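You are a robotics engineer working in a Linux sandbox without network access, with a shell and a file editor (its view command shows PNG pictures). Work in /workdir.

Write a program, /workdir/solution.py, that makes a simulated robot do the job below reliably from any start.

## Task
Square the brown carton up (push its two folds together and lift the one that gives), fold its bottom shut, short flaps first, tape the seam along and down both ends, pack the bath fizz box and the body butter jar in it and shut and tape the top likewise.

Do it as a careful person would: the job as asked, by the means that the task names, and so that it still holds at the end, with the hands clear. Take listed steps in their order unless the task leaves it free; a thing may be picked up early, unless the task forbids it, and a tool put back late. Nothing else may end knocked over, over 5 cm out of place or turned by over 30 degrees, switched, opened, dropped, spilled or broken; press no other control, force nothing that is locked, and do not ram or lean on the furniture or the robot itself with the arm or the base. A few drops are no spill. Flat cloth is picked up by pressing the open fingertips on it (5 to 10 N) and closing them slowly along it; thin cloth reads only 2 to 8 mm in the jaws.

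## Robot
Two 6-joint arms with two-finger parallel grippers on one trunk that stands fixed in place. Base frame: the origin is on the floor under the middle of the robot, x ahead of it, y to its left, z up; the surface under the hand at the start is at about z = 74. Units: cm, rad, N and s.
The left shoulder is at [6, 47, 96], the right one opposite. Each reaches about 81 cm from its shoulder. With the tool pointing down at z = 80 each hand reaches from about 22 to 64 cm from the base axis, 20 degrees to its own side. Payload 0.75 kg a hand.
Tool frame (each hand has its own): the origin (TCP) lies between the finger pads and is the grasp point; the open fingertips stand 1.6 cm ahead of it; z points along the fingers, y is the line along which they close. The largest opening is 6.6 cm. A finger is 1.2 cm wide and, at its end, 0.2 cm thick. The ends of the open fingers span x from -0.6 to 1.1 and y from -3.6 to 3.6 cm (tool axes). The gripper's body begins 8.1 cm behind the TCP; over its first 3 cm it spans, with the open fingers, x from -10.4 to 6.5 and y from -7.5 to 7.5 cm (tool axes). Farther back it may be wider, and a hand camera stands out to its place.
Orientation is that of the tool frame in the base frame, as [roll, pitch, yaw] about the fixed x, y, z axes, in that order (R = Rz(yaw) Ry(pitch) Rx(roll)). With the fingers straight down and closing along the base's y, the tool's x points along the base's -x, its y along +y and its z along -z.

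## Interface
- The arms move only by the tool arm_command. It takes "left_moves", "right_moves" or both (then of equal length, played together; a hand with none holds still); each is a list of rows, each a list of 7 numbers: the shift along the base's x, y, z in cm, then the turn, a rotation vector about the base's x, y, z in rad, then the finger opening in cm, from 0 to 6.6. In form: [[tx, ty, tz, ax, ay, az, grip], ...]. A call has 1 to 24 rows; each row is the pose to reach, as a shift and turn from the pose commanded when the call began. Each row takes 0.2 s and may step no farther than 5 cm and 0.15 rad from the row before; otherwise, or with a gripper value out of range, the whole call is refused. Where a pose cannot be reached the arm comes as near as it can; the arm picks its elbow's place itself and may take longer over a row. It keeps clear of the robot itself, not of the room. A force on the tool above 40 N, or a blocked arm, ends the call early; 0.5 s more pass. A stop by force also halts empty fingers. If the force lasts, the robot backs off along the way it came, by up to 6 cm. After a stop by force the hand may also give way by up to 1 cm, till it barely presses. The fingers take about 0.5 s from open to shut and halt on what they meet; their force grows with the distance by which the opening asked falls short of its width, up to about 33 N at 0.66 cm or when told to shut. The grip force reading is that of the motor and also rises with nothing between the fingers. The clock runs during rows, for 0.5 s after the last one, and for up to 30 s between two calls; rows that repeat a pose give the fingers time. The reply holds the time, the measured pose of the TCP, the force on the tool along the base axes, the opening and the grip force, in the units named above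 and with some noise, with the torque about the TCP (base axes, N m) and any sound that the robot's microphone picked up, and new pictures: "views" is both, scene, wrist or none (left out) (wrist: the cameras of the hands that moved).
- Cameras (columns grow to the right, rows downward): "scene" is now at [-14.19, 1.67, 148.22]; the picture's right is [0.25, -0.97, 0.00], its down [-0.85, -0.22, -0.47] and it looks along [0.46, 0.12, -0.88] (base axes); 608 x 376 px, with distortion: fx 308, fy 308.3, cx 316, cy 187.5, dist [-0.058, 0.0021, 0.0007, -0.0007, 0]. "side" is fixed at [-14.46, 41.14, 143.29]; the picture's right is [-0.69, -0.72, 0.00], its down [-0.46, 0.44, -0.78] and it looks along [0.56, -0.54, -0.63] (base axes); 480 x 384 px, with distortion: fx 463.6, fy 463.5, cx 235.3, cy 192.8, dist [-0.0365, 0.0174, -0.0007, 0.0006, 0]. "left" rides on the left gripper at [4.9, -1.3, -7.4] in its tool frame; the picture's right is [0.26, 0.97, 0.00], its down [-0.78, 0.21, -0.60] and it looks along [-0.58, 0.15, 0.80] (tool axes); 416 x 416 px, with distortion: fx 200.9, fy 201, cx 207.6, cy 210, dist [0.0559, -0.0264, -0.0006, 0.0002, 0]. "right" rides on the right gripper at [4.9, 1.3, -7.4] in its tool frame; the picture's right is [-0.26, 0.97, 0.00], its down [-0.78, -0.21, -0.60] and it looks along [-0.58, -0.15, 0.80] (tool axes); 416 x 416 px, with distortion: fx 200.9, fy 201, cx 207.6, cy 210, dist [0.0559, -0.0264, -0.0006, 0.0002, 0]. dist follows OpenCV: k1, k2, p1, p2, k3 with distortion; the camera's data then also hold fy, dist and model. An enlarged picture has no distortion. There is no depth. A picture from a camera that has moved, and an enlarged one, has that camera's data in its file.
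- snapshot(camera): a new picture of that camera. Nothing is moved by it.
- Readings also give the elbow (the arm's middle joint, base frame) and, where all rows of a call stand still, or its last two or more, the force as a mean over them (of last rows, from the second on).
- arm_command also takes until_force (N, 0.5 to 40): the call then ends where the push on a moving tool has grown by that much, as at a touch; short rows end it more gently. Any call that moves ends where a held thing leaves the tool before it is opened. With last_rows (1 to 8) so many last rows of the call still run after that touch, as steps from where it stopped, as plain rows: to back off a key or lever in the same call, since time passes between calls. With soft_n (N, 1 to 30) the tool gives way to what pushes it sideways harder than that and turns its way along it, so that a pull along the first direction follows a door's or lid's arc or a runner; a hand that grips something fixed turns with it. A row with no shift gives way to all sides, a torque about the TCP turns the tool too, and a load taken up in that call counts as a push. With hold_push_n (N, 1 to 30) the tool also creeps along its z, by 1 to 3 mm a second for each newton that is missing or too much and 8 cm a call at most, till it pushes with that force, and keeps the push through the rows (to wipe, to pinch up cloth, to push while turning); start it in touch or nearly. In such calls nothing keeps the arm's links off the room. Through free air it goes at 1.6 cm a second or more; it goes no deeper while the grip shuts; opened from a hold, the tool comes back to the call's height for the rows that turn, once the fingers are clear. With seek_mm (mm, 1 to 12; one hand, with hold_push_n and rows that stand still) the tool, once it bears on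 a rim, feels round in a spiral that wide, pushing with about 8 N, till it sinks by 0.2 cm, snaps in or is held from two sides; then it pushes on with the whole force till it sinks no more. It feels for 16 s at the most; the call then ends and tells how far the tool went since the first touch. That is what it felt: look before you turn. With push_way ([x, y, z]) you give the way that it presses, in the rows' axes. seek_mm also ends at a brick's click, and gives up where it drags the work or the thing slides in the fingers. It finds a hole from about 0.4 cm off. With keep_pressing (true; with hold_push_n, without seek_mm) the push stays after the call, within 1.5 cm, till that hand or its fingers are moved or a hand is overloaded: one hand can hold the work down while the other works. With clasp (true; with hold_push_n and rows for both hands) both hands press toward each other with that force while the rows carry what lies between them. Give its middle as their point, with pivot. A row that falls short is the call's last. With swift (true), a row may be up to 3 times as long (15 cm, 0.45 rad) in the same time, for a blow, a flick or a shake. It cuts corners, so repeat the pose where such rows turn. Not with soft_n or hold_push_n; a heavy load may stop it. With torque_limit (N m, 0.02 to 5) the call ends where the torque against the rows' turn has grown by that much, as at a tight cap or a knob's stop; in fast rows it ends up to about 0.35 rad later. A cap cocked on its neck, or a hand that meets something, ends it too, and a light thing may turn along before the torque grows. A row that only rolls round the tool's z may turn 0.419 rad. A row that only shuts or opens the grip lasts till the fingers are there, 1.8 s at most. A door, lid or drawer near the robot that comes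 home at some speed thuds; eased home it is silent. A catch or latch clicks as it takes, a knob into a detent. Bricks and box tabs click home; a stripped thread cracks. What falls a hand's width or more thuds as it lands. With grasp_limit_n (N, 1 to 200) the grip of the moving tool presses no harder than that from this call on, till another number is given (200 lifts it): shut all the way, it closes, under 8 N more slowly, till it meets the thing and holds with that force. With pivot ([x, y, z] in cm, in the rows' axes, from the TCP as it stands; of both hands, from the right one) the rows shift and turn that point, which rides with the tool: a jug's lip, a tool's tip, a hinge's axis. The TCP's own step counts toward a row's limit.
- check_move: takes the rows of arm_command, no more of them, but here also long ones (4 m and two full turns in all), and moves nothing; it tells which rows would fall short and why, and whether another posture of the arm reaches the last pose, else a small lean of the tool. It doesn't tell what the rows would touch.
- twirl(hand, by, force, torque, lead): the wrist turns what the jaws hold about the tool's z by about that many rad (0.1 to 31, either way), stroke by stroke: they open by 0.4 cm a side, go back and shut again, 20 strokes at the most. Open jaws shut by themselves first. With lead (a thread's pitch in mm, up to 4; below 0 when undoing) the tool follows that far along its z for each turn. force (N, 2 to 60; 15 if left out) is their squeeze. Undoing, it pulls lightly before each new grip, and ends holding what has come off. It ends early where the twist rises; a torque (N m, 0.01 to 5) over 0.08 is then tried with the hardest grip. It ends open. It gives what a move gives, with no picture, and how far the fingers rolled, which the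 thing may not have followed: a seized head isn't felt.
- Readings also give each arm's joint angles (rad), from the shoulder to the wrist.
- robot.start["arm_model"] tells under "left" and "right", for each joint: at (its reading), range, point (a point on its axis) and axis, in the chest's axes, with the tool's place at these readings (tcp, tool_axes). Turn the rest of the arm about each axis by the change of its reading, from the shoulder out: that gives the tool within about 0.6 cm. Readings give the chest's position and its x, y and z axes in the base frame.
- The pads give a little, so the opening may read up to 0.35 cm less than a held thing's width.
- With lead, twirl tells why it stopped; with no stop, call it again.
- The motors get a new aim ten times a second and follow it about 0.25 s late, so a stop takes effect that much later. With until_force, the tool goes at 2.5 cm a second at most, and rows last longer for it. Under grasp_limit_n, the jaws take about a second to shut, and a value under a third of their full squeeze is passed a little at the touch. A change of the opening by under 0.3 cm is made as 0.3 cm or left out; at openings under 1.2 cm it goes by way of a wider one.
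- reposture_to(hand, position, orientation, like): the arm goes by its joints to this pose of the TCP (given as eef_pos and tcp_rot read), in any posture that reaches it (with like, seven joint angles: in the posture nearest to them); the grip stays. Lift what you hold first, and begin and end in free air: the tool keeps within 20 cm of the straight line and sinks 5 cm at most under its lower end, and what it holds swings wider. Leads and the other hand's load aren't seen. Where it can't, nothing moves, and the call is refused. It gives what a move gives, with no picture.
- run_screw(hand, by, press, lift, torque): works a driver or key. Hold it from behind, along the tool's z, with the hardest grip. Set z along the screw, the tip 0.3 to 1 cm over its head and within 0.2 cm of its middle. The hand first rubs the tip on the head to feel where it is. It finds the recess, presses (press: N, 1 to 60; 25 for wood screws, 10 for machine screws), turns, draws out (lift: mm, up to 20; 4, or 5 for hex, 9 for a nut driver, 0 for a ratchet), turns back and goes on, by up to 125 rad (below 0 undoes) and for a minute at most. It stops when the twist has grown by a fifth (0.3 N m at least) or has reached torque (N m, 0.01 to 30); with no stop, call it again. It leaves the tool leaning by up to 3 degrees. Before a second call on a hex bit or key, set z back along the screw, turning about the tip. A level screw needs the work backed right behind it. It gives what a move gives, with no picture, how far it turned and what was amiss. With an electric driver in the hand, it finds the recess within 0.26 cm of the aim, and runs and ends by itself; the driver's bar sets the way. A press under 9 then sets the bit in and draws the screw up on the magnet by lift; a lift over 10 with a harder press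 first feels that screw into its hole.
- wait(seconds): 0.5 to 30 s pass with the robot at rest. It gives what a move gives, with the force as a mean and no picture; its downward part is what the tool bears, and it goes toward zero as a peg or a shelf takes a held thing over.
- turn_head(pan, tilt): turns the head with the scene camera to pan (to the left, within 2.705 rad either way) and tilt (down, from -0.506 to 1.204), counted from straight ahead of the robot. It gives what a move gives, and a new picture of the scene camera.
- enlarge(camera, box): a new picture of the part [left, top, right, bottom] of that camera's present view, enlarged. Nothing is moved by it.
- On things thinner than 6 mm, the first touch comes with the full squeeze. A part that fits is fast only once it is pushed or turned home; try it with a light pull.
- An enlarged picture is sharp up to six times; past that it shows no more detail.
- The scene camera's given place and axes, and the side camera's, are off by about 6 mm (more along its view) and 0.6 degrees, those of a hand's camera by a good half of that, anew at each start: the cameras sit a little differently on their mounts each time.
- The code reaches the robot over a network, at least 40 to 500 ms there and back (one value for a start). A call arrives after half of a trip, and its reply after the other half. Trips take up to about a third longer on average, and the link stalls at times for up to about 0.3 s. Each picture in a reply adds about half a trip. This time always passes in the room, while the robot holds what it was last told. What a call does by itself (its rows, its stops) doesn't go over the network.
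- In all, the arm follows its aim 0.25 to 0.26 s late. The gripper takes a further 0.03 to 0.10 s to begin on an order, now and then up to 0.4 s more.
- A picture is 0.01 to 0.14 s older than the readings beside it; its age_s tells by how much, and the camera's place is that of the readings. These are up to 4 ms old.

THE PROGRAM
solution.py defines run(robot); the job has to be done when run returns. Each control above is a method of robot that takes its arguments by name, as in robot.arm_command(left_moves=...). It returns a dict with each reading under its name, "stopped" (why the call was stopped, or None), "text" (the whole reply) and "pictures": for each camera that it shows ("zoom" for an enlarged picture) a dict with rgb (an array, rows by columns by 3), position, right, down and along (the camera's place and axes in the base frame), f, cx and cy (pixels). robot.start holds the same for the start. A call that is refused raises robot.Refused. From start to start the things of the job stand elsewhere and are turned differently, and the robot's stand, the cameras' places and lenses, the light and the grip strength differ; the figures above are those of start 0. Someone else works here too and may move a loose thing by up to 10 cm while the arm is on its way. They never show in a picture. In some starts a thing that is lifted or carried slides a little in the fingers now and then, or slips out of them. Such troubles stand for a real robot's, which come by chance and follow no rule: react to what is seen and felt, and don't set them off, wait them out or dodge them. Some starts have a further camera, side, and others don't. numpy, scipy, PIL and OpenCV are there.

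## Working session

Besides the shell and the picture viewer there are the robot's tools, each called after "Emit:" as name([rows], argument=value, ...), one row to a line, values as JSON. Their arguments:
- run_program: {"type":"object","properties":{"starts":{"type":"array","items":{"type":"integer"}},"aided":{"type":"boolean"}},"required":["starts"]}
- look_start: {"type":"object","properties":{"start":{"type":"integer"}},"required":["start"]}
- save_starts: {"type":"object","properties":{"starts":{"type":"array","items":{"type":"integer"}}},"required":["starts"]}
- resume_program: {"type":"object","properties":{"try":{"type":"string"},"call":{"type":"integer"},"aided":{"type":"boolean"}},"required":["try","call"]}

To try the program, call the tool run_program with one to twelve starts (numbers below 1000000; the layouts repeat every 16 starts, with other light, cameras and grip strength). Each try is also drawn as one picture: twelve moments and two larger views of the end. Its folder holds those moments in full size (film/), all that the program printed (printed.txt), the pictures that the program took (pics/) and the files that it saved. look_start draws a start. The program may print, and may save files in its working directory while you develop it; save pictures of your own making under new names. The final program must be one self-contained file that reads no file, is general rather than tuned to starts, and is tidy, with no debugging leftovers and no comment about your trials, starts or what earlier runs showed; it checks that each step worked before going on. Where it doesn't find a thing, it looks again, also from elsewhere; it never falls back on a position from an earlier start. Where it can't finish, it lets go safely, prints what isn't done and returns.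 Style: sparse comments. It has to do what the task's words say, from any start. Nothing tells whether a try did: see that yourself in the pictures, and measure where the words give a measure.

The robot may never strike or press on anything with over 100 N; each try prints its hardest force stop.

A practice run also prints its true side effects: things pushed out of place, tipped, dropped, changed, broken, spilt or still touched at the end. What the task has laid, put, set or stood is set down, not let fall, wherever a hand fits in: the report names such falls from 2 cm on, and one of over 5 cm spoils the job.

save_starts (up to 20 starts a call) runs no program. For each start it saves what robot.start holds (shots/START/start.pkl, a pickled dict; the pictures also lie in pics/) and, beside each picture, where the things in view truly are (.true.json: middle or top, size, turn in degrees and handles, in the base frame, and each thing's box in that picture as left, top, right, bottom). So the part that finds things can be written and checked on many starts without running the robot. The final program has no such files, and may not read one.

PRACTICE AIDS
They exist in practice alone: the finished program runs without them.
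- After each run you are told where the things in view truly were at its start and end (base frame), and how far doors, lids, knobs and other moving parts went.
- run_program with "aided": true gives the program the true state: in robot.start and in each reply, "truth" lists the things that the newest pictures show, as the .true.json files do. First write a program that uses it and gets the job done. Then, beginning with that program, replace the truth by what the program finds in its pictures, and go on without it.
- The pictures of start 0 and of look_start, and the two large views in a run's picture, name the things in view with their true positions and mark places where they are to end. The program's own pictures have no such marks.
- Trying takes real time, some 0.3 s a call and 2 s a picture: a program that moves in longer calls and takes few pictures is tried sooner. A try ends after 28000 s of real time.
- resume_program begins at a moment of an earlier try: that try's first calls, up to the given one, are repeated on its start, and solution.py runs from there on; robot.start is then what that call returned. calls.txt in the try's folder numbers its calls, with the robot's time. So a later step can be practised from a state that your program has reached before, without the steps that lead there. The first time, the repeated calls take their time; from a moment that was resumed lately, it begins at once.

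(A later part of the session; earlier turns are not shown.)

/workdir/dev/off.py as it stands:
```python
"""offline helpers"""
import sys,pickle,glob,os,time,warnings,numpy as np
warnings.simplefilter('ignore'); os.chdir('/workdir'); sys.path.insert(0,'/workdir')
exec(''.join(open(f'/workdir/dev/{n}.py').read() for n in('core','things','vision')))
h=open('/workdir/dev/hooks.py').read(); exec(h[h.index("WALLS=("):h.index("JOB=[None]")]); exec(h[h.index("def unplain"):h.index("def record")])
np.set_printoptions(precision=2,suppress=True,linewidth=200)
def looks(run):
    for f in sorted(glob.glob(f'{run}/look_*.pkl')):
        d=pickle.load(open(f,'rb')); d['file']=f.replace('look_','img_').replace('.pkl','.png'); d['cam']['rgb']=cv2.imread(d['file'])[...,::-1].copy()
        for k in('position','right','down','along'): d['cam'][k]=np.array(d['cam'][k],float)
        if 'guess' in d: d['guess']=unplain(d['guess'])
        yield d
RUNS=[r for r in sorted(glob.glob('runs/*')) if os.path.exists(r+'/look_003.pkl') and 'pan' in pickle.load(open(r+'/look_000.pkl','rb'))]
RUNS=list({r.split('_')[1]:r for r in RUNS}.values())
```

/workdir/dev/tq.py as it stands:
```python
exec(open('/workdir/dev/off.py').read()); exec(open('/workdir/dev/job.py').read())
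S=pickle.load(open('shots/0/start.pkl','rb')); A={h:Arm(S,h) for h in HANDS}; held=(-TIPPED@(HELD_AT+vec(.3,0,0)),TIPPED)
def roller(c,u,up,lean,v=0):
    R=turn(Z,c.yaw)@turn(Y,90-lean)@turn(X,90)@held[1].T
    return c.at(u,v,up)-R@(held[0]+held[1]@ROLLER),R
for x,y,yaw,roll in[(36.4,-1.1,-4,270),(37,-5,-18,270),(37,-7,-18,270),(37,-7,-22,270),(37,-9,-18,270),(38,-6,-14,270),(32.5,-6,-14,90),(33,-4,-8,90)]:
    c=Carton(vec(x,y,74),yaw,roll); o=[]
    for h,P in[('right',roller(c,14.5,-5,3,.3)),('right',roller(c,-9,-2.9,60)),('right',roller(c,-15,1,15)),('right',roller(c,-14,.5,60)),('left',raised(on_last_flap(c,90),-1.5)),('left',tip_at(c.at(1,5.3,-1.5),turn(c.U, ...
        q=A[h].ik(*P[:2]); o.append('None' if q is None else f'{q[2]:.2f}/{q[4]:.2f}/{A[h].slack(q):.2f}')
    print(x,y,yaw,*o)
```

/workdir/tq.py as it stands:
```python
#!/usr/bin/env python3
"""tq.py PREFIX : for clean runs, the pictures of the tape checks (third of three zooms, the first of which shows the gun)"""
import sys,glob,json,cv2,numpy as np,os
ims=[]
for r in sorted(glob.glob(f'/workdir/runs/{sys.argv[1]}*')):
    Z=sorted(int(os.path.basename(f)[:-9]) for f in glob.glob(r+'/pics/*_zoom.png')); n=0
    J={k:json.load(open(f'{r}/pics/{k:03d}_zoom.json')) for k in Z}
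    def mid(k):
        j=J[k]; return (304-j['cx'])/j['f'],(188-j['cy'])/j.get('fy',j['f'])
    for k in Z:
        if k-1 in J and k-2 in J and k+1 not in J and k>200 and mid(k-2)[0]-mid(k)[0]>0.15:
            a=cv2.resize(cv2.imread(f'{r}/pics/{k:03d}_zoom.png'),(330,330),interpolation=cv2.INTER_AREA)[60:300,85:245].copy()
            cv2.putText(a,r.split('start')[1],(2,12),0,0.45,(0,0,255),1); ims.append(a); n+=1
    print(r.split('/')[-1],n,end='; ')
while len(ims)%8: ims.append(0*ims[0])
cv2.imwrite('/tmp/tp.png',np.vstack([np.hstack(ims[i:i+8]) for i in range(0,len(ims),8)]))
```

View /tmp/tp.png

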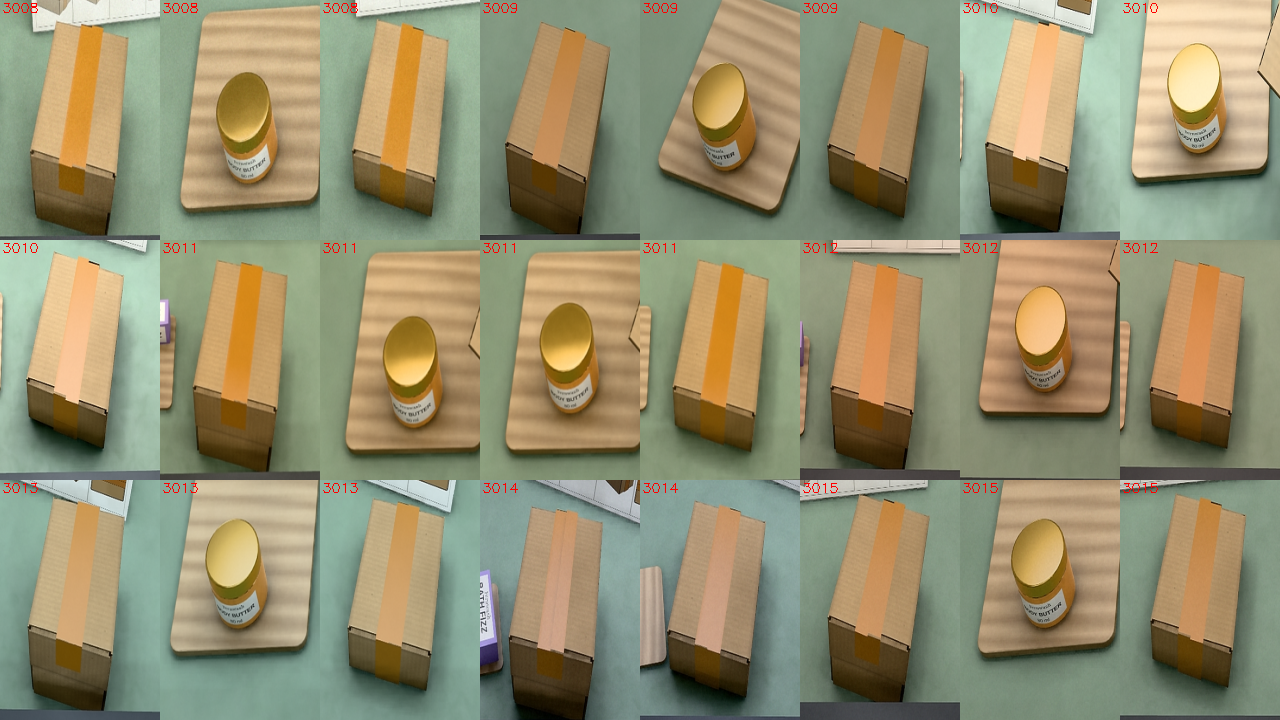

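Emit:
run_program(starts=[3016,3017,3018,3019,3020,3021,3022,3023])

```text
start 3016: the program ran to its end; ended at 881 s after 506 calls; force stops 0; side effects: none; picture: runs/094_start3016/film.png
truly, at the start (base frame, cm): brown carton middle [37.6, -7.6, 74.2], turned 17.0 degrees; bath fizz box middle [44.8, 20.8, 77.4], turned -92.0 degrees; brown carton inside top [38.6, -11.2, 81.8], turned 17.0 degrees; body butter jar middle [35.8, 21.7, 77.6], turned -95.0 degrees; brown carton left wall middle [34.7, -8.5, 74.8], turned to 2.0 degrees (shut 90.0, open 0.0); brown carton left bottom flap middle [36.9, -15.9, 74.8], turned to 0.0 degrees (shut 90.0, open 0.0); brown carton front bottom flap middle [39.9, -15.4, 74.2], turned to 0.0 degrees (shut 90.0, open 0.0); brown carton left top flap middle [32.5, -1.1, 74.8], turned to 0.0 degrees (shut 90.0, open 0.0); brown carton front top flap middle [35.2, 0.1, 74.2], turned to 0.0 degrees (shut 90.0, open 0.0); order board middle [40.0, 21.3, 74.4], turned -95.0 degrees; brown carton back wall middle [51.9, -3.3, 75.1], turned to 178.0 degrees (shut 90.0, open 0.0); brown carton back bottom flap middle [54.3, -11.1, 75.1], turned to 0.0 degrees (shut 90.0, open 0.0); brown carton back top flap middle [49.6, 4.5, 75.1], turned to 0.0 degrees (shut 90.0, open 0.0); red tape gun middle [41.0, -48.0, 76.9], turned 10.0 degrees
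truly, at the end (base frame, cm): brown carton middle [40.5, 2.9, 78.5], turned -16.0 degrees; bath fizz box middle [35.3, -5.7, 77.2], turned -16.0 degrees; brown carton inside top [38.3, -4.5, 74.8], turned -16.0 degrees; body butter jar middle [46.1, -5.0, 77.4], turned -132.0 degrees; red tape gun middle [40.8, -47.7, 76.9], turned 13.0 degrees; brown carton left top flap middle [31.8, -2.6, 82.4], turned to 90.0 degrees (shut 90.0, open 0.0); brown carton front top flap middle [39.4, -0.8, 82.8], turned to 90.3 degrees (shut 90.0, open 0.0); order board middle [40.0, 21.3, 74.4], turned -95.0 degrees; brown carton left wall middle [28.1, -1.6, 78.5], turned to 89.6 degrees (shut 90.0, open 0.0); brown carton back top flap middle [37.3, -8.3, 82.8], turned to 90.2 degrees (shut 90.0, open 0.0); brown carton left bottom flap middle [31.8, -2.6, 74.5], turned to 89.7 degrees (shut 90.0, open 0.0); brown carton right top flap middle [45.0, -6.4, 82.4], turned to 90.0 degrees (shut 90.0, open 0.0); brown carton front bottom flap middle [39.4, -0.8, 74.2], turned to 90.0 degrees (shut 90.0, open 0.0); brown carton back wall middle [36.3, -11.9, 78.5], turned to 90.4 degrees (shut 90.0, open 0.0); brown carton back bottom flap middle [37.3, -8.3, 74.2], turned to 90.0 degrees (shut 90.0, open 0.0); brown carton right wall middle [48.6, -7.5, 78.5], turned to 89.6 degrees (shut 90.0, open 0.0)
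truly, parts that move: brown carton left wall turns from 90 (shut) to 0 (open) degrees: 2 at the start, 2 to 135 on the way, 89.6 at the end; brown carton left bottom flap turns from 90 (shut) to 0 (open) degrees: 0 at the start, 0 to 102.4 on the way, 89.7 at the end; brown carton front bottom flap turns from 90 (shut) to 0 (open) degrees: 0 at the start, -98.9 to 90.3 on the way, 90 at the end; brown carton left top flap turns from 90 (shut) to 0 (open) degrees: 0 at the start, 0 to 101 on the way, 90 at the end; brown carton front top flap turns from 90 (shut) to 0 (open) degrees: 0 at the start, -98.9 to 90.3 on the way, 90.3 at the end; brown carton back wall turns from 90 (shut) to 0 (open) degrees: 178 at the start, 45 to 178 on the way, 90.4 at the end; brown carton back bottom flap turns from 90 (shut) to 0 (open) degrees: 0 at the start, -98.1 to 90.8 on the way, 90 at the end; brown carton back top flap turns from 90 (shut) to 0 (open) degrees: 0 at the start, -98.4 to 90.8 on the way, 90.2 at the end
The carton is packed and taped.

start 3017: the program ran to its end; ended at 847 s after 520 calls; force stops 0; side effects: none; picture: runs/094_start3017/film.png
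truly, at the start (base frame, cm): brown carton middle [40.0, -9.5, 74.2], turned -92.0 degrees; bath fizz box middle [46.8, 14.5, 77.4], turned -94.0 degrees; brown carton inside top [36.3, -9.4, 81.8], turned -92.0 degrees; body butter jar middle [37.8, 15.7, 77.6], turned -97.0 degrees; order board middle [42.0, 15.1, 74.4], turned -97.0 degrees; brown carton back bottom flap middle [31.3, -24.2, 75.1], turned to 0.0 degrees (shut 90.0, open 0.0); brown carton front bottom flap middle [31.9, -9.3, 74.2], turned to 0.0 degrees (shut 90.0, open 0.0); brown carton left bottom flap middle [32.3, -6.3, 74.8], turned to 0.0 degrees (shut 90.0, open 0.0); brown carton back wall middle [39.4, -24.5, 75.1], turned to 178.0 degrees (shut 90.0, open 0.0); brown carton left wall middle [40.1, -6.5, 74.8], turned to 2.0 degrees (shut 90.0, open 0.0); brown carton back top flap middle [47.6, -24.8, 75.1], turned to 0.0 degrees (shut 90.0, open 0.0); brown carton left top flap middle [47.8, -6.8, 74.8], turned to 0.0 degrees (shut 90.0, open 0.0); brown carton front top flap middle [48.1, -9.8, 74.2], turned to 0.0 degrees (shut 90.0, open 0.0)
truly, at the end (base frame, cm): brown carton middle [38.8, 2.9, 78.5], turned -14.0 degrees; bath fizz box middle [32.9, -6.0, 77.2], turned -16.0 degrees; brown carton inside top [36.9, -4.5, 74.8], turned -14.0 degrees; body butter jar middle [44.6, -4.7, 77.4], turned -128.0 degrees; red tape gun middle [40.7, -52.6, 76.9], turned 12.0 degrees; brown carton front top flap middle [37.9, -0.8, 82.8], turned to 90.3 degrees (shut 90.0, open 0.0); brown carton left top flap middle [30.2, -2.9, 82.4], turned to 90.0 degrees (shut 90.0, open 0.0); order board middle [42.0, 15.1, 74.4], turned -97.0 degrees; brown carton left wall middle [26.5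, -1.9, 78.5], turned to 90.7 degrees (shut 90.0, open 0.0); brown carton back top flap middle [35.8, -8.2, 82.8], turned to 90.2 degrees (shut 90.0, open 0.0); brown carton right top flap middle [43.5, -6.1, 82.4], turned to 90.0 degrees (shut 90.0, open 0.0); brown carton left bottom flap middle [30.2, -2.9, 74.5], turned to 89.7 degrees (shut 90.0, open 0.0); brown carton front bottom flap middle [37.9, -0.8, 74.2], turned to 90.0 degrees (shut 90.0, open 0.0); brown carton back wall middle [34.9, -11.9, 78.5], turned to 89.3 degrees (shut 90.0, open 0.0); brown carton right wall middle [47.2, -7.1, 78.5], turned to 90.7 degrees (shut 90.0, open 0.0); brown carton back bottom flap middle [35.8, -8.2, 74.2], turned to 90.0 degrees (shut 90.0, open 0.0)
truly, parts that move: brown carton back bottom flap turns from 90 (shut) to 0 (open) degrees: 0 at the start, -98.1 to 90.7 on the way, 90 at the end; brown carton front bottom flap turns from 90 (shut) to 0 (open) degrees: 0 at the start, -96.4 to 90.3 on the way, 90 at the end; brown carton left bottom flap turns from 90 (shut) to 0 (open) degrees: 0 at the start, 0 to 102.1 on the way, 89.7 at the end; brown carton back wall turns from 90 (shut) to 0 (open) degrees: 178 at the start, 45 to 178 on the way, 89.3 at the end; brown carton left wall turns from 90 (shut) to 0 (open) degrees: 2 at the start, 2 to 135 on the way, 90.7 at the end; brown carton back top flap turns from 90 (shut) to 0 (open) degrees: 0 at the start, -98.1 to 90.9 on the way, 90.2 at the end; brown carton left top flap turns from 90 (shut) to 0 (open) degrees: 0 at the start, -0.5 to 106.2 on the way, 90 at the end; brown carton front top flap turns from 90 (shut) to 0 (open) degrees: 0 at the start, -95.5 to 90.3 on the way, 90.3 at the end
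The carton is packed and taped.

start 3018: the program ran to its end; ended at 841 s after 480 calls; force stops 0; side effects: none; picture: runs/094_start3018/film.png
truly, at the start (base frame, cm): brown carton middle [39.7, -0.7, 74.2], turned -105.0 degrees; bath fizz box middle [43.1, 32.3, 77.4], turned 78.0 degrees; brown carton inside top [36.1, 0.2, 81.8], turned -105.0 degrees; body butter jar middle [51.9, 29.9, 77.6], turned 75.0 degrees; brown carton back wall middle [35.9, -15.2, 75.1], turned to 178.0 degrees (shut 90.0, open 0.0); brown carton back bottom flap middle [28.0, -13.1, 75.1], turned to 0.0 degrees (shut 90.0, open 0.0); brown carton front bottom flap middle [31.8, 1.4, 74.2], turned to 0.0 degrees (shut 90.0, open 0.0); brown carton right bottom flap middle [27.6, -16.2, 74.4], turned to -0.0 degrees (shut 90.0, open 0.0); brown carton left wall middle [40.4, 2.2, 74.8], turned to 2.0 degrees (shut 90.0, open 0.0); brown carton left bottom flap middle [33.0, 4.2, 74.8], turned to 0.0 degrees (shut 90.0, open 0.0); brown carton back top flap middle [43.7, -17.3, 75.1], turned to 0.0 degrees (shut 90.0, open 0.0); brown carton front top flap middle [47.6, -2.8, 74.2], turned to 0.0 degrees (shut 90.0, open 0.0); brown carton left top flap middle [47.9, 0.2, 74.8], turned to 0.0 degrees (shut 90.0, open 0.0); order board middle [47.7, 31.0, 74.4], turned 75.0 degrees; red tape gun middle [46.0, -43.0, 76.9], turned 10.0 degrees
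truly, at the end (base frame, cm): brown carton middle [38.6, 3.0, 78.5], turned -12.0 degrees; bath fizz box middle [32.7, -6.1, 77.2], turned 167.0 degrees; brown carton inside top [37.1, -4.5, 74.8], turned -12.0 degrees; body butter jar middle [44.8, -4.5, 77.4], turned 22.0 degrees; brown carton front top flap middle [37.9, -0.8, 82.8], turned to 90.3 degrees (shut 90.0, open 0.0); brown carton left top flap middle [30.2, -3.2, 82.4], turned to 90.0 degrees (shut 90.0, open 0.0); red tape gun middle [45.6, -43.0, 76.9], turned 13.0 degrees; brown carton left wall middle [26.5, -2.4, 78.5], turned to 90.7 degrees (shut 90.0, open 0.0); brown carton back top flap middle [36.1, -8.3, 82.8], turned to 90.1 degrees (shut 90.0, open 0.0); brown carton right top flap middle [43.7, -5.9, 82.4], turned to 90.0 degrees (shut 90.0, open 0.0); order board middle [47.7, 31.0, 74.4], turned 75.0 degrees; brown carton left bottom flap middle [30.2, -3.2, 74.5], turned to 89.7 degrees (shut 90.0, open 0.0); brown carton front bottom flap middle [37.9, -0.8, 74.2], turned to 90.0 degrees (shut 90.0, open 0.0); brown carton back wall middle [35.3, -12.0, 78.5], turned to 89.3 degrees (shut 90.0, open 0.0); brown carton right wall middle [47.4, -6.7, 78.5], turned to 90.7 degrees (shut 90.0, open 0.0); brown carton back bottom flap middle [36.1, -8.3, 74.2], turned to 90.0 degrees (shut 90.0, open 0.0)
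truly, parts that move: brown carton back wall turns from 90 (shut) to 0 (open) degrees: 178 at the start, 45 to 178 on the way, 89.3 at the end; brown carton back bottom flap turns from 90 (shut) to 0 (open) degrees: 0 at the start, -98.6 to 90.9 on the way, 90 at the end; brown carton front bottom flap turns from 90 (shut) to 0 (open) degrees: 0 at the start, -97.1 to 90.3 on the way, 90 at the end; brown carton right bottom flap turns from 90 (shut) to 0 (open) degrees: -0 at the start, -0 to 104.7 on the way, 89.7 at the end; brown carton left wall turns from 90 (shut) to 0 (open) degrees: 2 at the start, 2 to 135 on the way, 90.7 at the end; brown carton left bottom flap turns from 90 (shut) to 0 (open) degrees: 0 at the start, 0 to 101.5 on the way, 89.7 at the end; brown carton back top flap turns from 90 (shut) to 0 (open) degrees: 0 at the start, -96.8 to 91.1 on the way, 90.1 at the end; brown carton front top flap turns from 90 (shut) to 0 (open) degrees: 0 at the start, -97.8 to 90.3 on the way, 90.3 at the end
The carton is packed and taped.

start 3019: the program ran to its end; ended at 788 s after 473 calls; force stops 0; side effects: none; picture: runs/094_start3019/film.png
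truly, at the start (base frame, cm): brown carton middle [40.9, -8.8, 74.2], turned -82.0 degrees; bath fizz box middle [44.4, 21.2, 77.4], turned -87.0 degrees; brown carton inside top [37.2, -9.3, 81.8], turned -82.0 degrees; body butter jar middle [35.3, 21.3, 77.6], turned -90.0 degrees; order board middle [39.6, 21.3, 74.4], turned -90.0 degrees; brown carton left bottom flap middle [32.8, -6.8, 74.8], turned to 0.0 degrees (shut 90.0, open 0.0); brown carton front bottom flap middle [32.8, -9.9, 74.2], turned to 0.0 degrees (shut 90.0, open 0.0); brown carton left wall middle [40.5, -5.8, 74.8], turned to 2.0 degrees (shut 90.0, open 0.0); brown carton back bottom flap middle [34.8, -24.7, 75.1], turned to 0.0 degrees (shut 90.0, open 0.0); brown carton back wall middle [42.9, -23.6, 75.1], turned to 178.0 degrees (shut 90.0, open 0.0); brown carton left top flap middle [48.1, -4.8, 74.8], turned to 0.0 degrees (shut 90.0, open 0.0); brown carton front top flap middle [48.9, -7.7, 74.2], turned to 0.0 degrees (shut 90.0, open 0.0); brown carton back top flap middle [50.9, -22.5, 75.1], turned to 0.0 degrees (shut 90.0, open 0.0); red tape gun middle [41.0, -48.0, 76.9], turned 10.0 degrees
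truly, at the end (base frame, cm): brown carton middle [38.8, 3.8, 78.5], turned -13.0 degrees; bath fizz box middle [34.1, -5.1, 77.2], turned -13.0 degrees; brown carton inside top [37.1, -3.7, 74.8], turned -13.0 degrees; body butter jar middle [44.6, -3.8, 77.4], turned -124.0 degrees; red tape gun middle [41.0, -48.2, 76.9], turned 9.0 degrees; brown carton front top flap middle [37.9, 0.0, 82.8], turned to 90.3 degrees (shut 90.0, open 0.0); brown carton left top flap middle [30.4, -2.2, 82.4], turned to 90.0 degrees (shut 90.0, open 0.0); order board middle [39.6, 21.3, 74.4], turned -90.0 degrees; brown carton left wall middle [26.6, -1.4, 78.5], turned to 89.9 degrees (shut 90.0, open 0.0); brown carton back top flap middle [36.2, -7.5, 82.8], turned to 90.2 degrees (shut 90.0, open 0.0); brown carton right top flap middle [43.8, -5.2, 82.4], turned to 90.0 degrees (shut 90.0, open 0.0); brown carton left bottom flap middle [30.4, -2.2, 74.5], turned to 89.7 degrees (shut 90.0, open 0.0); brown carton front bottom flap middle [37.9, 0.0, 74.2], turned to 90.0 degrees (shut 90.0, open 0.0); brown carton back wall middle [35.3, -11.2, 78.5], turned to 90.1 degrees (shut 90.0, open 0.0); brown carton right wall middle [47.5, -6.1, 78.5], turned to 89.9 degrees (shut 90.0, open 0.0); brown carton back bottom flap middle [36.2, -7.5, 74.2], turned to 90.0 degrees (shut 90.0, open 0.0)
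truly, parts that move: brown carton left bottom flap turns from 90 (shut) to 0 (open) degrees: 0 at the start, 0 to 104.4 on the way, 89.7 at the end; brown carton front bottom flap turns from 90 (shut) to 0 (open) degrees: 0 at the start, -97 to 90.3 on the way, 90 at the end; brown carton left wall turns from 90 (shut) to 0 (open) degrees: 2 at the start, 2 to 135 on the way, 89.9 at the end; brown carton back bottom flap turns from 90 (shut) to 0 (open) degrees: 0 at the start, -97 to 91.1 on the way, 90 at the end; brown carton back wall turns from 90 (shut) to 0 (open) degrees: 178 at the start, 45 to 178 on the way, 90.1 at the end; brown carton left top flap turns from 90 (shut) to 0 (open) degrees: 0 at the start, -0.1 to 103 on the way, 90 at the end; brown carton front top flap turns from 90 (shut) to 0 (open) degrees: 0 at the start, -96.4 to 90.3 on the way, 90.3 at the end; brown carton back top flap turns from 90 (shut) to 0 (open) degrees: 0 at the start, -97.5 to 90.9 on the way, 90.2 at the end
The carton is packed and taped.

start 3020: the program ran to its end; ended at 887 s after 563 calls; force stops 0; side effects: none; picture: runs/094_start3020/film.png
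truly, at the start (base frame, cm): brown carton middle [34.7, -2.0, 74.2], turned -87.0 degrees; bath fizz box middle [46.5, 24.6, 77.4], turned -86.0 degrees; brown carton inside top [31.0, -2.2, 81.8], turned -87.0 degrees; body butter jar middle [37.4, 24.4, 77.6], turned -89.0 degrees; brown carton left bottom flap middle [26.9, 0.6, 74.8], turned to 0.0 degrees (shut 90.0, open 0.0); order board middle [41.7, 24.5, 74.4], turned -89.0 degrees; brown carton front bottom flap middle [26.6, -2.4, 74.2], turned to 0.0 degrees (shut 90.0, open 0.0); brown carton left wall middle [34.6, 1.0, 74.8], turned to 2.0 degrees (shut 90.0, open 0.0); brown carton back bottom flap middle [27.4, -17.4, 75.1], turned to 0.0 degrees (shut 90.0, open 0.0); brown carton back wall middle [35.6, -16.9, 75.1], turned to 178.0 degrees (shut 90.0, open 0.0); brown carton left top flap middle [42.3, 1.5, 74.8], turned to 0.0 degrees (shut 90.0, open 0.0); brown carton front top flap middle [42.9, -1.5, 74.2], turned to 0.0 degrees (shut 90.0, open 0.0); brown carton back top flap middle [43.7, -16.5, 75.1], turned to 0.0 degrees (shut 90.0, open 0.0)
truly, at the end (base frame, cm): bath fizz box middle [33.3, -5.6, 77.2], turned -13.0 degrees; brown carton inside top [37.2, -4.0, 74.8], turned -13.0 degrees; body butter jar middle [44.9, -3.9, 77.4], turned -127.0 degrees; red tape gun middle [41.0, -43.4, 76.9], turned 10.0 degrees; brown carton front top flap middle [38.0, -0.3, 82.8], turned to 90.3 degrees (shut 90.0, open 0.0); brown carton left top flap middle [30.4, -2.5, 82.4], turned to 90.0 degrees (shut 90.0, open 0.0); order board middle [41.7, 24.5, 74.4], turned -89.0 degrees; brown carton left wall middle [26.7, -1.7, 78.5], turned to 90.5 degrees (shut 90.0, open 0.0);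 brown carton back top flap middle [36.2, -7.8, 82.8], turned to 90.2 degrees (shut 90.0, open 0.0); brown carton right top flap middle [43.8, -5.5, 82.4], turned to 90.0 degrees (shut 90.0, open 0.0); brown carton left bottom flap middle [30.4, -2.5, 74.5], turned to 89.7 degrees (shut 90.0, open 0.0); brown carton front bottom flap middle [38.0, -0.3, 74.2], turned to 90.0 degrees (shut 90.0, open 0.0); brown carton back wall middle [35.3, -11.5, 78.5], turned to 89.5 degrees (shut 90.0, open 0.0); brown carton right wall middle [47.5, -6.4, 78.5], turned to 90.5 degrees (shut 90.0, open 0.0); brown carton back bottom flap middle [36.2, -7.8, 74.2], turned to 90.0 degrees (shut 90.0, open 0.0)
truly, parts that move: brown carton left bottom flap turns from 90 (shut) to 0 (open) degrees: 0 at the start, 0 to 102.6 on the way, 89.7 at the end; brown carton front bottom flap turns from 90 (shut) to 0 (open) degrees: 0 at the start, -100.4 to 90.3 on the way, 90 at the end; brown carton left wall turns from 90 (shut) to 0 (open) degrees: 2 at the start, 2 to 135 on the way, 90.5 at the end; brown carton back bottom flap turns from 90 (shut) to 0 (open) degrees: 0 at the start, -95.6 to 90.8 on the way, 90 at the end; brown carton back wall turns from 90 (shut) to 0 (open) degrees: 178 at the start, 45 to 178 on the way, 89.5 at the end; brown carton left top flap turns from 90 (shut) to 0 (open) degrees: 0 at the start, 0 to 104.3 on the way, 90 at the end; brown carton front top flap turns from 90 (shut) to 0 (open) degrees: 0 at the start, -98.7 to 90.3 on the way, 90.3 at the end; brown carton back top flap turns from 90 (shut) to 0 (open) degrees: 0 at the start, -96.4 to 91.1 on the way, 90.2 at the end
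The carton is packed and taped.

start 3021: the program ran to its end; ended at 873 s after 494 calls; force stops 0; side effects: none; picture: runs/094_start3021/film.png
truly, at the start (base frame, cm): brown carton middle [32.7, -9.8, 74.2], turned -60.0 degrees; bath fizz box middle [43.3, 35.2, 77.4], turned -11.0 degrees; brown carton inside top [29.5, -11.7, 81.8], turned -60.0 degrees; body butter jar middle [41.1, 26.4, 77.6], turned -14.0 degrees; brown carton left wall middle [31.1, -7.2, 74.8], turned to 2.0 degrees (shut 90.0, open 0.0); brown carton left top flap middle [37.8, -3.3, 74.8], turned to 0.0 degrees (shut 90.0, open 0.0); brown carton front top flap middle [39.7, -5.7, 74.2], turned to 0.0 degrees (shut 90.0, open 0.0); brown carton left bottom flap middle [24.5, -11.1, 74.8], turned to 0.0 degrees (shut 90.0, open 0.0); brown carton front bottom flap middle [25.6, -13.9, 74.2], turned to 0.0 degrees (shut 90.0, open 0.0); brown carton back wall middle [40.2, -22.7, 75.1], turned to 178.0 degrees (shut 90.0, open 0.0); brown carton back top flap middle [47.3, -18.6, 75.1], turned to 0.0 degrees (shut 90.0, open 0.0); brown carton back bottom flap middle [33.2, -26.9, 75.1], turned to 0.0 degrees (shut 90.0, open 0.0); brown carton right wall middle [41.8, -25.4, 74.4], turned to 2.0 degrees (shut 90.0, open 0.0); brown carton right top flap middle [48.4, -21.4, 74.4], turned to -0.0 degrees (shut 90.0, open 0.0); brown carton right bottom flap middle [35.1, -29.3, 74.4], turned to -0.0 degrees (shut 90.0, open 0.0); order board middle [42.1, 30.5, 74.4], turned -14.0 degrees
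truly, at the end (base frame, cm): bath fizz box middle [33.9, -5.8, 77.2], turned -17.0 degrees; brown carton inside top [37.1, -4.4, 74.8], turned -16.0 degrees; body butter jar middle [44.2, -4.9, 77.4], turned -62.0 degrees; red tape gun middle [41.3, -44.5, 76.9], turned 13.0 degrees; brown carton left top flap middle [30.5, -2.5, 82.4], turned to 90.0 degrees (shut 90.0, open 0.0); brown carton front top flap middle [38.2, -0.7, 82.8], turned to 90.3 degrees (shut 90.0, open 0.0); brown carton left wall middle [26.9, -1.4, 78.5], turned to 89.7 degrees (shut 90.0, open 0.0); order board middle [42.1, 30.5, 74.4], turned -14.0 degrees; brown carton back top flap middle [36.1, -8.2, 82.8], turned to 90.2 degrees (shut 90.0, open 0.0); brown carton right top flap middle [43.7, -6.4, 82.4], turned to 90.0 degrees (shut 90.0, open 0.0); brown carton left bottom flap middle [30.5, -2.5, 74.5], turned to 89.7 degrees (shut 90.0, open 0.0); brown carton front bottom flap middle [38.2, -0.7, 74.2], turned to 90.0 degrees (shut 90.0, open 0.0); brown carton back wall middle [35.0, -11.8, 78.5], turned to 90.3 degrees (shut 90.0, open 0.0); brown carton back bottom flap middle [36.1, -8.2, 74.2], turned to 90.0 degrees (shut 90.0, open 0.0)
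truly, parts that move: brown carton left wall turns from 90 (shut) to 0 (open) degrees: 2 at the start, 2 to 135 on the way, 89.7 at the end; brown carton left top flap turns from 90 (shut) to 0 (open) degrees: 0 at the start, 0 to 102.1 on the way, 90 at the end; brown carton front top flap turns from 90 (shut) to 0 (open) degrees: 0 at the start, -96.3 to 90.3 on the way, 90.3 at the end; brown carton left bottom flap turns from 90 (shut) to 0 (open) degrees: 0 at the start, 0 to 103.3 on the way, 89.7 at the end; brown carton front bottom flap turns from 90 (shut) to 0 (open) degrees: 0 at the start, -96.3 to 90.3 on the way, 90 at the end; brown carton back wall turns from 90 (shut) to 0 (open) degrees: 178 at the start, 45 to 178 on the way, 90.3 at the end; brown carton back top flap turns from 90 (shut) to 0 (open) degrees: 0 at the start, -97.7 to 90.7 on the way, 90.2 at the end; brown carton back bottom flap turns from 90 (shut) to 0 (open) degrees: 0 at the start, -95.8 to 90.8 on the way, 90 at the end
The carton is packed and taped.

start 3022: the program ran to its end; ended at 881 s after 523 calls; force stops 0; side effects: none; picture: runs/094_start3022/film.png
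truly, at the start (base frame, cm): brown carton middle [34.1, -15.3, 74.2], turned -90.0 degrees; bath fizz box middle [39.2, 14.0, 77.4], turned 94.0 degrees; brown carton inside top [30.4, -15.3, 81.8], turned -90.0 degrees; body butter jar middle [48.3, 14.3, 77.6], turned 91.0 degrees; brown carton left wall middle [34.1, -12.3, 74.8], turned to 2.0 degrees (shut 90.0, open 0.0); order board middle [44.0, 14.2, 74.4], turned 91.0 degrees; brown carton left bottom flap middle [26.3, -12.3, 74.8], turned to 0.0 degrees (shut 90.0, open 0.0); brown carton front bottom flap middle [25.9, -15.3, 74.2], turned to 0.0 degrees (shut 90.0, open 0.0); brown carton left top flap middle [41.8, -12.3, 74.8], turned to 0.0 degrees (shut 90.0, open 0.0); brown carton back wall middle [34.1, -30.3, 75.1], turned to 178.0 degrees (shut 90.0, open 0.0); brown carton front top flap middle [42.2, -15.3, 74.2], turned to 0.0 degrees (shut 90.0, open 0.0); brown carton back bottom flap middle [25.9, -30.3, 75.1], turned to 0.0 degrees (shut 90.0, open 0.0); brown carton back top flap middle [42.2, -30.3, 75.1], turned to 0.0 degrees (shut 90.0, open 0.0); brown carton right wall middle [34.1, -33.3, 74.4], turned to 2.0 degrees (shut 90.0, open 0.0); brown carton right bottom flap middle [26.3, -33.3, 74.4], turned to -0.0 degrees (shut 90.0, open 0.0); brown carton right top flap middle [41.8, -33.3, 74.4], turned to -0.0 degrees (shut 90.0, open 0.0)
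truly, at the end (base frame, cm): bath fizz box middle [33.7, -5.5, 77.2], turned 163.0 degrees; brown carton inside top [36.7, -4.3, 74.8], turned -16.0 degrees; body butter jar middle [44.5, -4.9, 77.4], turned 51.0 degrees; red tape gun middle [41.1, -57.9, 76.9], turned 11.0 degrees; brown carton left top flap middle [30.4, -2.4, 82.4], turned to 90.0 degrees (shut 90.0, open 0.0); brown carton front top flap middle [37.7, -0.6, 82.8], turned to 90.3 degrees (shut 90.0, open 0.0); brown carton left wall middle [26.7, -1.5, 78.5], turned to 87.5 degrees (shut 90.0, open 0.0); order board middle [44.0, 14.2, 74.4], turned 91.0 degrees; brown carton back top flap middle [36.2, -8.2, 82.8], turned to 90.2 degrees (shut 90.0, open 0.0); brown carton right top flap middle [43.5, -6.5, 82.4], turned to 90.0 degrees (shut 90.0, open 0.0); brown carton left bottom flap middle [30.4, -2.4, 74.5], turned to 89.7 degrees (shut 90.0, open 0.0); brown carton front bottom flap middle [37.7, -0.6, 74.2], turned to 90.0 degrees (shut 90.0, open 0.0); brown carton back wall middle [35.2, -11.9, 78.5], turned to 92.5 degrees (shut 90.0, open 0.0); brown carton right wall middle [47.2, -7.4, 78.5], turned to 87.5 degrees (shut 90.0, open 0.0); brown carton back bottom flap middle [36.2, -8.2, 74.2], turned to 90.0 degrees (shut 90.0, open 0.0)
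truly, parts that move: brown carton left wall turns from 90 (shut) to 0 (open) degrees: 2 at the start, 2 to 135 on the way, 87.5 at the end; brown carton left bottom flap turns from 90 (shut) to 0 (open) degrees: 0 at the start, 0 to 104.4 on the way, 89.7 at the end; brown carton front bottom flap turns from 90 (shut) to 0 (open) degrees: 0 at the start, -97.4 to 90.3 on the way, 90 at the end; brown carton left top flap turns from 90 (shut) to 0 (open) degrees: 0 at the start, -0.1 to 102.3 on the way, 90 at the end; brown carton back wall turns from 90 (shut) to 0 (open) degrees: 178 at the start, 45 to 178 on the way, 92.5 at the end; brown carton front top flap turns from 90 (shut) to 0 (open) degrees: 0 at the start, -96.3 to 90.3 on the way, 90.3 at the end; brown carton back bottom flap turns from 90 (shut) to 0 (open) degrees: 0 at the start, -96.5 to 90.8 on the way, 90 at the end; brown carton back top flap turns from 90 (shut) to 0 (open) degrees: 0 at the start, -97.8 to 90.4 on the way, 90.2 at the end
The carton is packed and taped.

start 3023: the program ran to its end; ended at 763 s after 484 calls; force stops 0; side effects: none; picture: runs/094_start3023/film.png
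truly, at the start (base frame, cm): bath fizz box middle [46.4, 24.6, 77.4], turned -119.0 degrees; brown carton inside top [37.7, -13.0, 81.8], turned -90.0 degrees; body butter jar middle [38.6, 29.4, 77.6], turned -122.0 degrees; brown carton left bottom flap middle [33.7, -10.0, 74.8], turned to 0.0 degrees (shut 90.0, open 0.0); brown carton front bottom flap middle [33.3, -13.0, 74.2], turned to 0.0 degrees (shut 90.0, open 0.0); brown carton left wall middle [41.4, -10.0, 74.8], turned to 2.0 degrees (shut 90.0, open 0.0); brown carton back bottom flap middle [33.3, -28.0, 75.1], turned to 0.0 degrees (shut 90.0, open 0.0); brown carton left top flap middle [49.2, -10.0, 74.8], turned to 0.0 degrees (shut 90.0, open 0.0); brown carton front top flap middle [49.6, -13.0, 74.2], turned to 0.0 degrees (shut 90.0, open 0.0); brown carton back wall middle [41.4, -28.0, 75.1], turned to 178.0 degrees (shut 90.0, open 0.0); brown carton right bottom flap middle [33.7, -31.0, 74.4], turned to -0.0 degrees (shut 90.0, open 0.0); brown carton right wall middle [41.4, -31.0, 74.4], turned to 2.0 degrees (shut 90.0, open 0.0); brown carton back top flap middle [49.6, -28.0, 75.1], turned to 0.0 degrees (shut 90.0, open 0.0); brown carton right top flap middle [49.2, -31.0, 74.4], turned to -0.0 degrees (shut 90.0, open 0.0)
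truly, at the end (base frame, cm): brown carton inside top [37.2, -3.7, 74.8], turned -12.0 degrees; body butter jar middle [45.0, -3.6, 77.4], turned -166.0 degrees; brown carton front top flap middle [38.0, 0.0, 82.8], turned to 90.3 degrees (shut 90.0, open 0.0); brown carton left top flap middle [30.5, -2.3, 82.4], turned to 90.0 degrees (shut 90.0, open 0.0); red tape gun middle [45.5, -47.9, 76.9], turned 13.0 degrees; brown carton left wall middle [26.8, -1.6, 78.5], turned to 89.5 degrees (shut 90.0, open 0.0); order board middle [42.3, 27.1, 74.4], turned -122.0 degrees; brown carton back top flap middle [36.5, -7.6, 82.8], turned to 90.2 degrees (shut 90.0, open 0.0); brown carton right top flap middle [44.0, -5.2, 82.4], turned to 90.0 degrees (shut 90.0, open 0.0); brown carton left bottom flap middle [30.5, -2.3, 74.5], turned to 89.7 degrees (shut 90.0, open 0.0); brown carton front bottom flap middle [38.0, 0.0, 74.2], turned to 90.0 degrees (shut 90.0, open 0.0); brown carton back wall middle [35.7, -11.3, 78.5], turned to 90.5 degrees (shut 90.0, open 0.0); brown carton right wall middle [47.7, -6.0, 78.5], turned to 89.5 degrees (shut 90.0, open 0.0); brown carton back bottom flap middle [36.5, -7.6, 74.2], turned to 90.0 degrees (shut 90.0, open 0.0); brown carton right bottom flap middle [44.0, -5.2, 74.5], turned to 89.7 degrees (shut 90.0, open 0.0)
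truly, parts that move: brown carton left bottom flap turns from 90 (shut) to 0 (open) degrees: 0 at the start, 0 to 102.2 on the way, 89.7 at the end; brown carton front bottom flap turns from 90 (shut) to 0 (open) degrees: 0 at the start, -95.7 to 90.3 on the way, 90 at the end; brown carton left wall turns from 90 (shut) to 0 (open) degrees: 2 at the start, 2 to 135 on the way, 89.5 at the end; brown carton back bottom flap turns from 90 (shut) to 0 (open) degrees: 0 at the start, -97.3 to 90.7 on the way, 90 at the end; brown carton left top flap turns from 90 (shut) to 0 (open) degrees: 0 at the start, -0.3 to 103.4 on the way, 90 at the end; brown carton front top flap turns from 90 (shut) to 0 (open) degrees: 0 at the start, -94.8 to 90.3 on the way, 90.3 at the end; brown carton back wall turns from 90 (shut) to 0 (open) degrees: 178 at the start, 45 to 178 on the way, 90.5 at the end; brown carton right bottom flap turns from 90 (shut) to 0 (open) degrees: -0 at the start, -0 to 103.2 on the way, 89.7 at the end
The carton is packed and taped.
```

```bash
cd /workdir; sed -i 's/and mid(k-2)\[0\]-mid(k)\[0\]>0.15:/and mid(k-2)[0]-mid(k)[0]>0.15 and mid(k)[0]>-0.05:/' tq.py && ./tq.py 094
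```

```text
094_start3016 2; 094_start3017 2; 094_start3018 2; 094_start3019 2; 094_start3020 2; 094_start3021 2; 094_start3022 2; 094_start3023 2; 
```

View /tmp/tp.png

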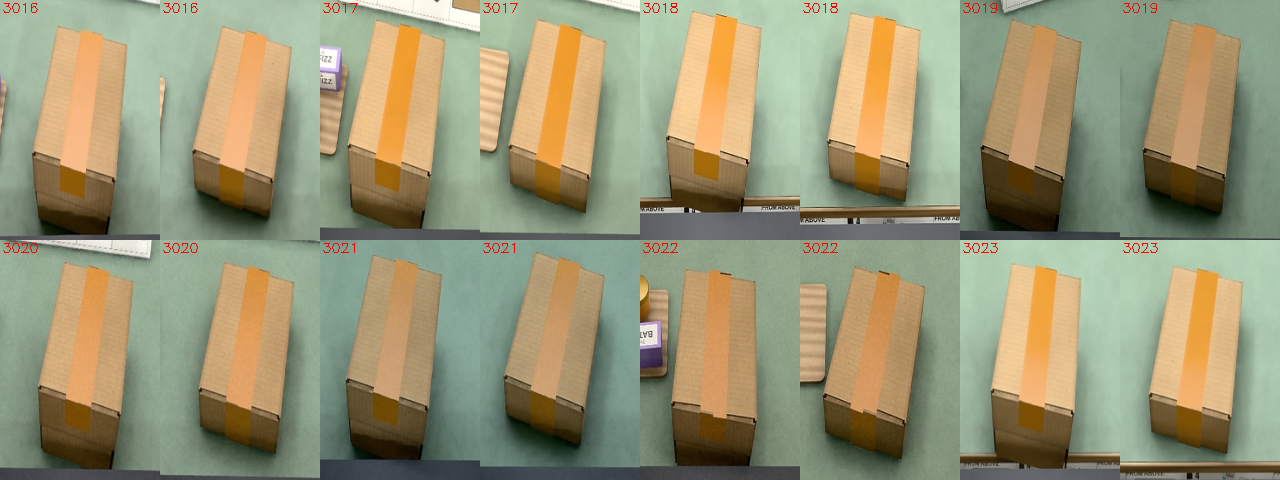

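View /workdir/runs/094_start3023/film.png

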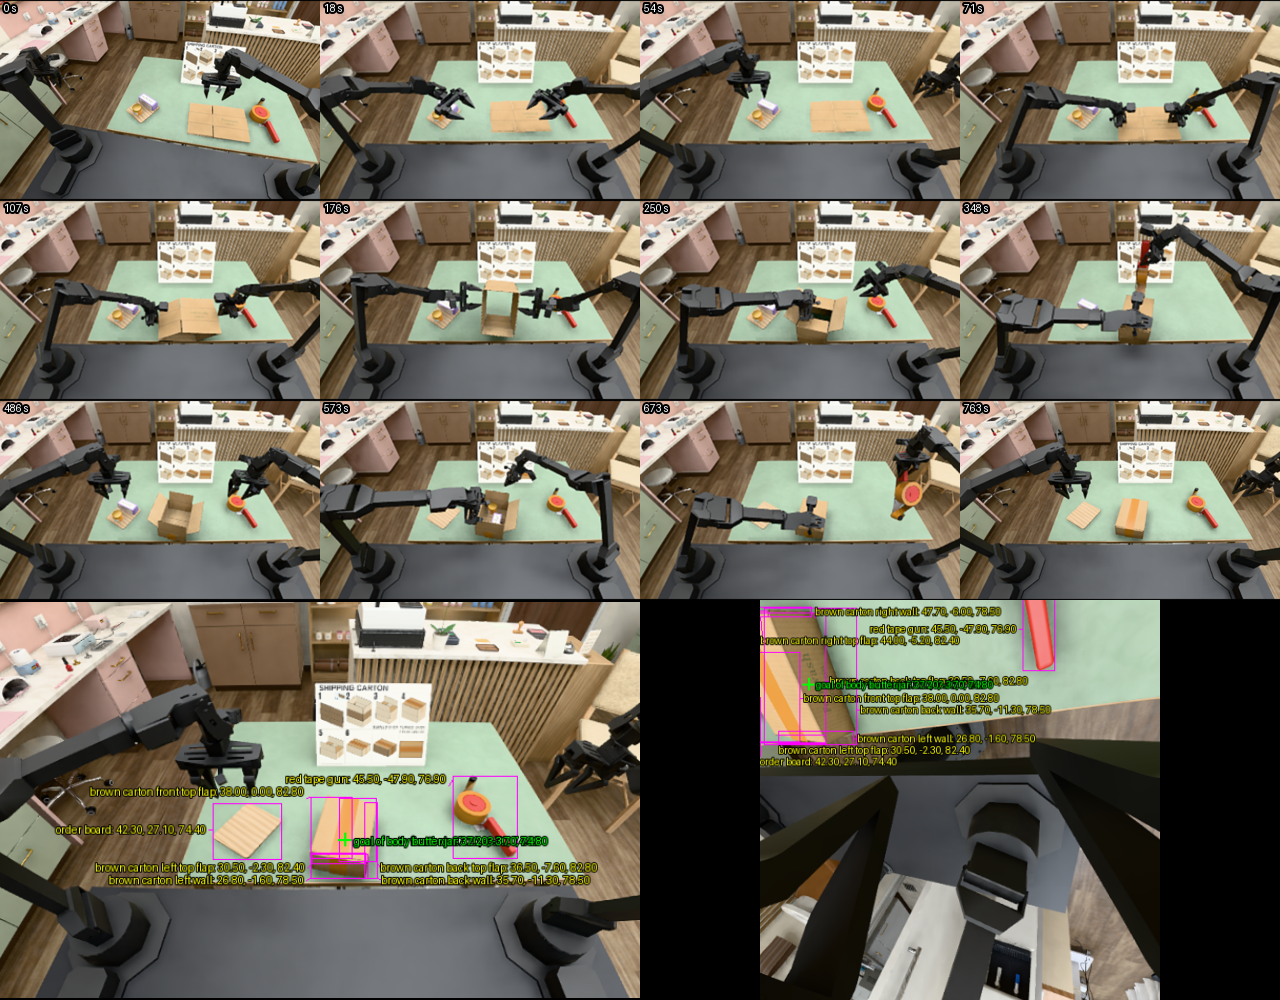

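```bash
cd /workdir && cmp solution.py sol_093.py && echo same; wc -l solution.py; python3 -m py_compile solution.py && echo compiles; grep -nE "open\(|pickle|truth|imwrite|\.save\(|np\.load|json|import " solution.py; echo ---; grep -n "#" solution.py | head -60; echo ---; grep -n "print(" solution.py
```

```text
same
1745 solution.py
compiles
5:from contextlib import suppress
6:from dataclasses import dataclass, replace
8:import cv2
9:import numpy as np
10:from scipy.optimize import least_squares
11:from scipy.spatial.transform import Rotation as Rot
---
589:# The rim of the jar's lid counts double, since the lid's top may mirror a lamp.
1217:            if not soft:  # the flaps have to swing past the robot's plate
1306:        if self.carton.flaps[3] > 45:  # flaps that have been folded spring back part of the way
---
1741:            print(f'Stopped: {trouble}. Not done:', ', '.join(dict.fromkeys(goal for goal, *_ in steps[i:])))
1745:    print('The carton is packed and taped.')
```

```bash
cd /workdir && ls | tail -60; tail -80 solution.py
```

```text
__pycache__
dev
ed.py
fin.sh
gm.py
last.sh
lf.py
lg.sh
lk.py
mont.py
mv.py
pics
res.py
rf.py
ro.py
runs
sf.py
shots
sol_093.py
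solution.py
st.sh
start0
stops.py
tl.sh
tp.py
tq.py
tw.py

    def pack(self, name, tilt, off, force, u, v, slide):
        rig, c = self.rig, self.carton

        def inside(du, dv, up):
            return c.at(u + off + du, v + dv, up - 8.3 + self.goods[name].height), leaning(c.U, tilt), None

        def in_place(good):
            """The box has to leave room for the jar."""
            return good and (name == 'jar' or (good.top - c.mid) @ (c.U + 0.4 * c.V) < -2.3)

        if not rig.arm['left'].load:
            room = min(self.goods['box'].top[1], self.goods['jar'].top[1] - 2.5) - 16.5
            self.shove(replace(PLACE[TOP_UP], mid=PLACE[TOP_UP].mid + np.clip(room, -3.7, 0) * (X + Y)))
            c = self.carton
            good = self.lifted == name and self.eyes.packed(name, c)
            if in_place(good):
                return
            self.pick(name, good or self.look_for(name), tilt, off, force)
        self.path('left', inside(0, 4 - v, 18))
        rig.settle('left')
        c = self.look()
        self.path('left', inside(0, 0, 6), speed=8)
        self.path('left', inside(slide, 0, 5.7), inside(slide, 0, 0), speed=4)
        self.release()
        self.path('left', inside(slide / 2, 0, 6), speed=6)
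        self.path('left', inside(-1, 4 - v, 16))
        self.park('left')
        c = self.look()
        if not in_place(self.eyes.packed(name, c)):
            raise Trouble(f'the {name} is not in its place in the carton')

    def pack_box(self):
        self.pack('box', 12, 0.8, 20, -2.4, -2.2, -0.8)

    def pack_jar(self):
        self.pack('jar', 30, 0, 13, 6.2, 2.2, 1.4)

    def let_go(self):
        """Sets down what the hands still hold, and clears them away."""
        self.retreat(*HANDS)
        if self.rig.arm['right'].load:
            self.lay_gun_down()
        if self.rig.arm['left'].load:
            self.path('left', raised(self.picked_at, 18))
            self.path('left', self.picked_at, speed=5)
            self.release()
            self.retreat('left')

    def steps(self):
        """What is to be done: the goal, a step toward it, and the hands that back off if it goes wrong."""
        def shut(end):
            return [(f'fold the {end} shut', self.fold_three_flaps, HANDS),
                    (f'fold the {end} shut', self.fold_left_flap, ['left']),
                    (f'tape the {end}', self.tape, ['right']),
                    ('put the tape gun back', self.put_gun_back, ['right'])]

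        return [('calibrate the arms', self.calibrate, HANDS),
                ('find the things', self.survey, HANDS),
                ('square the carton up', self.square_up, HANDS),
                ('stand it bottom up', self.stand_up, HANDS),
                *shut('bottom'),
                ('turn it over', self.turn_over, HANDS),
                ('pack the bath fizz box', self.pack_box, HANDS),
                ('pack the body butter jar', self.pack_jar, HANDS),
                *shut('top')]


def run(robot):
    job = Job(robot)
    steps = job.steps()
    for i, (_, step, hands) in enumerate(steps):
        try:
            job.persist(step, hands)
        except (Trouble, robot.Refused) as trouble:
            print(f'Stopped: {trouble}. Not done:', ', '.join(dict.fromkeys(goal for goal, *_ in steps[i:])))
            with suppress(Trouble, robot.Refused):
                job.let_go()
            return
    print('The carton is packed and taped.')
```

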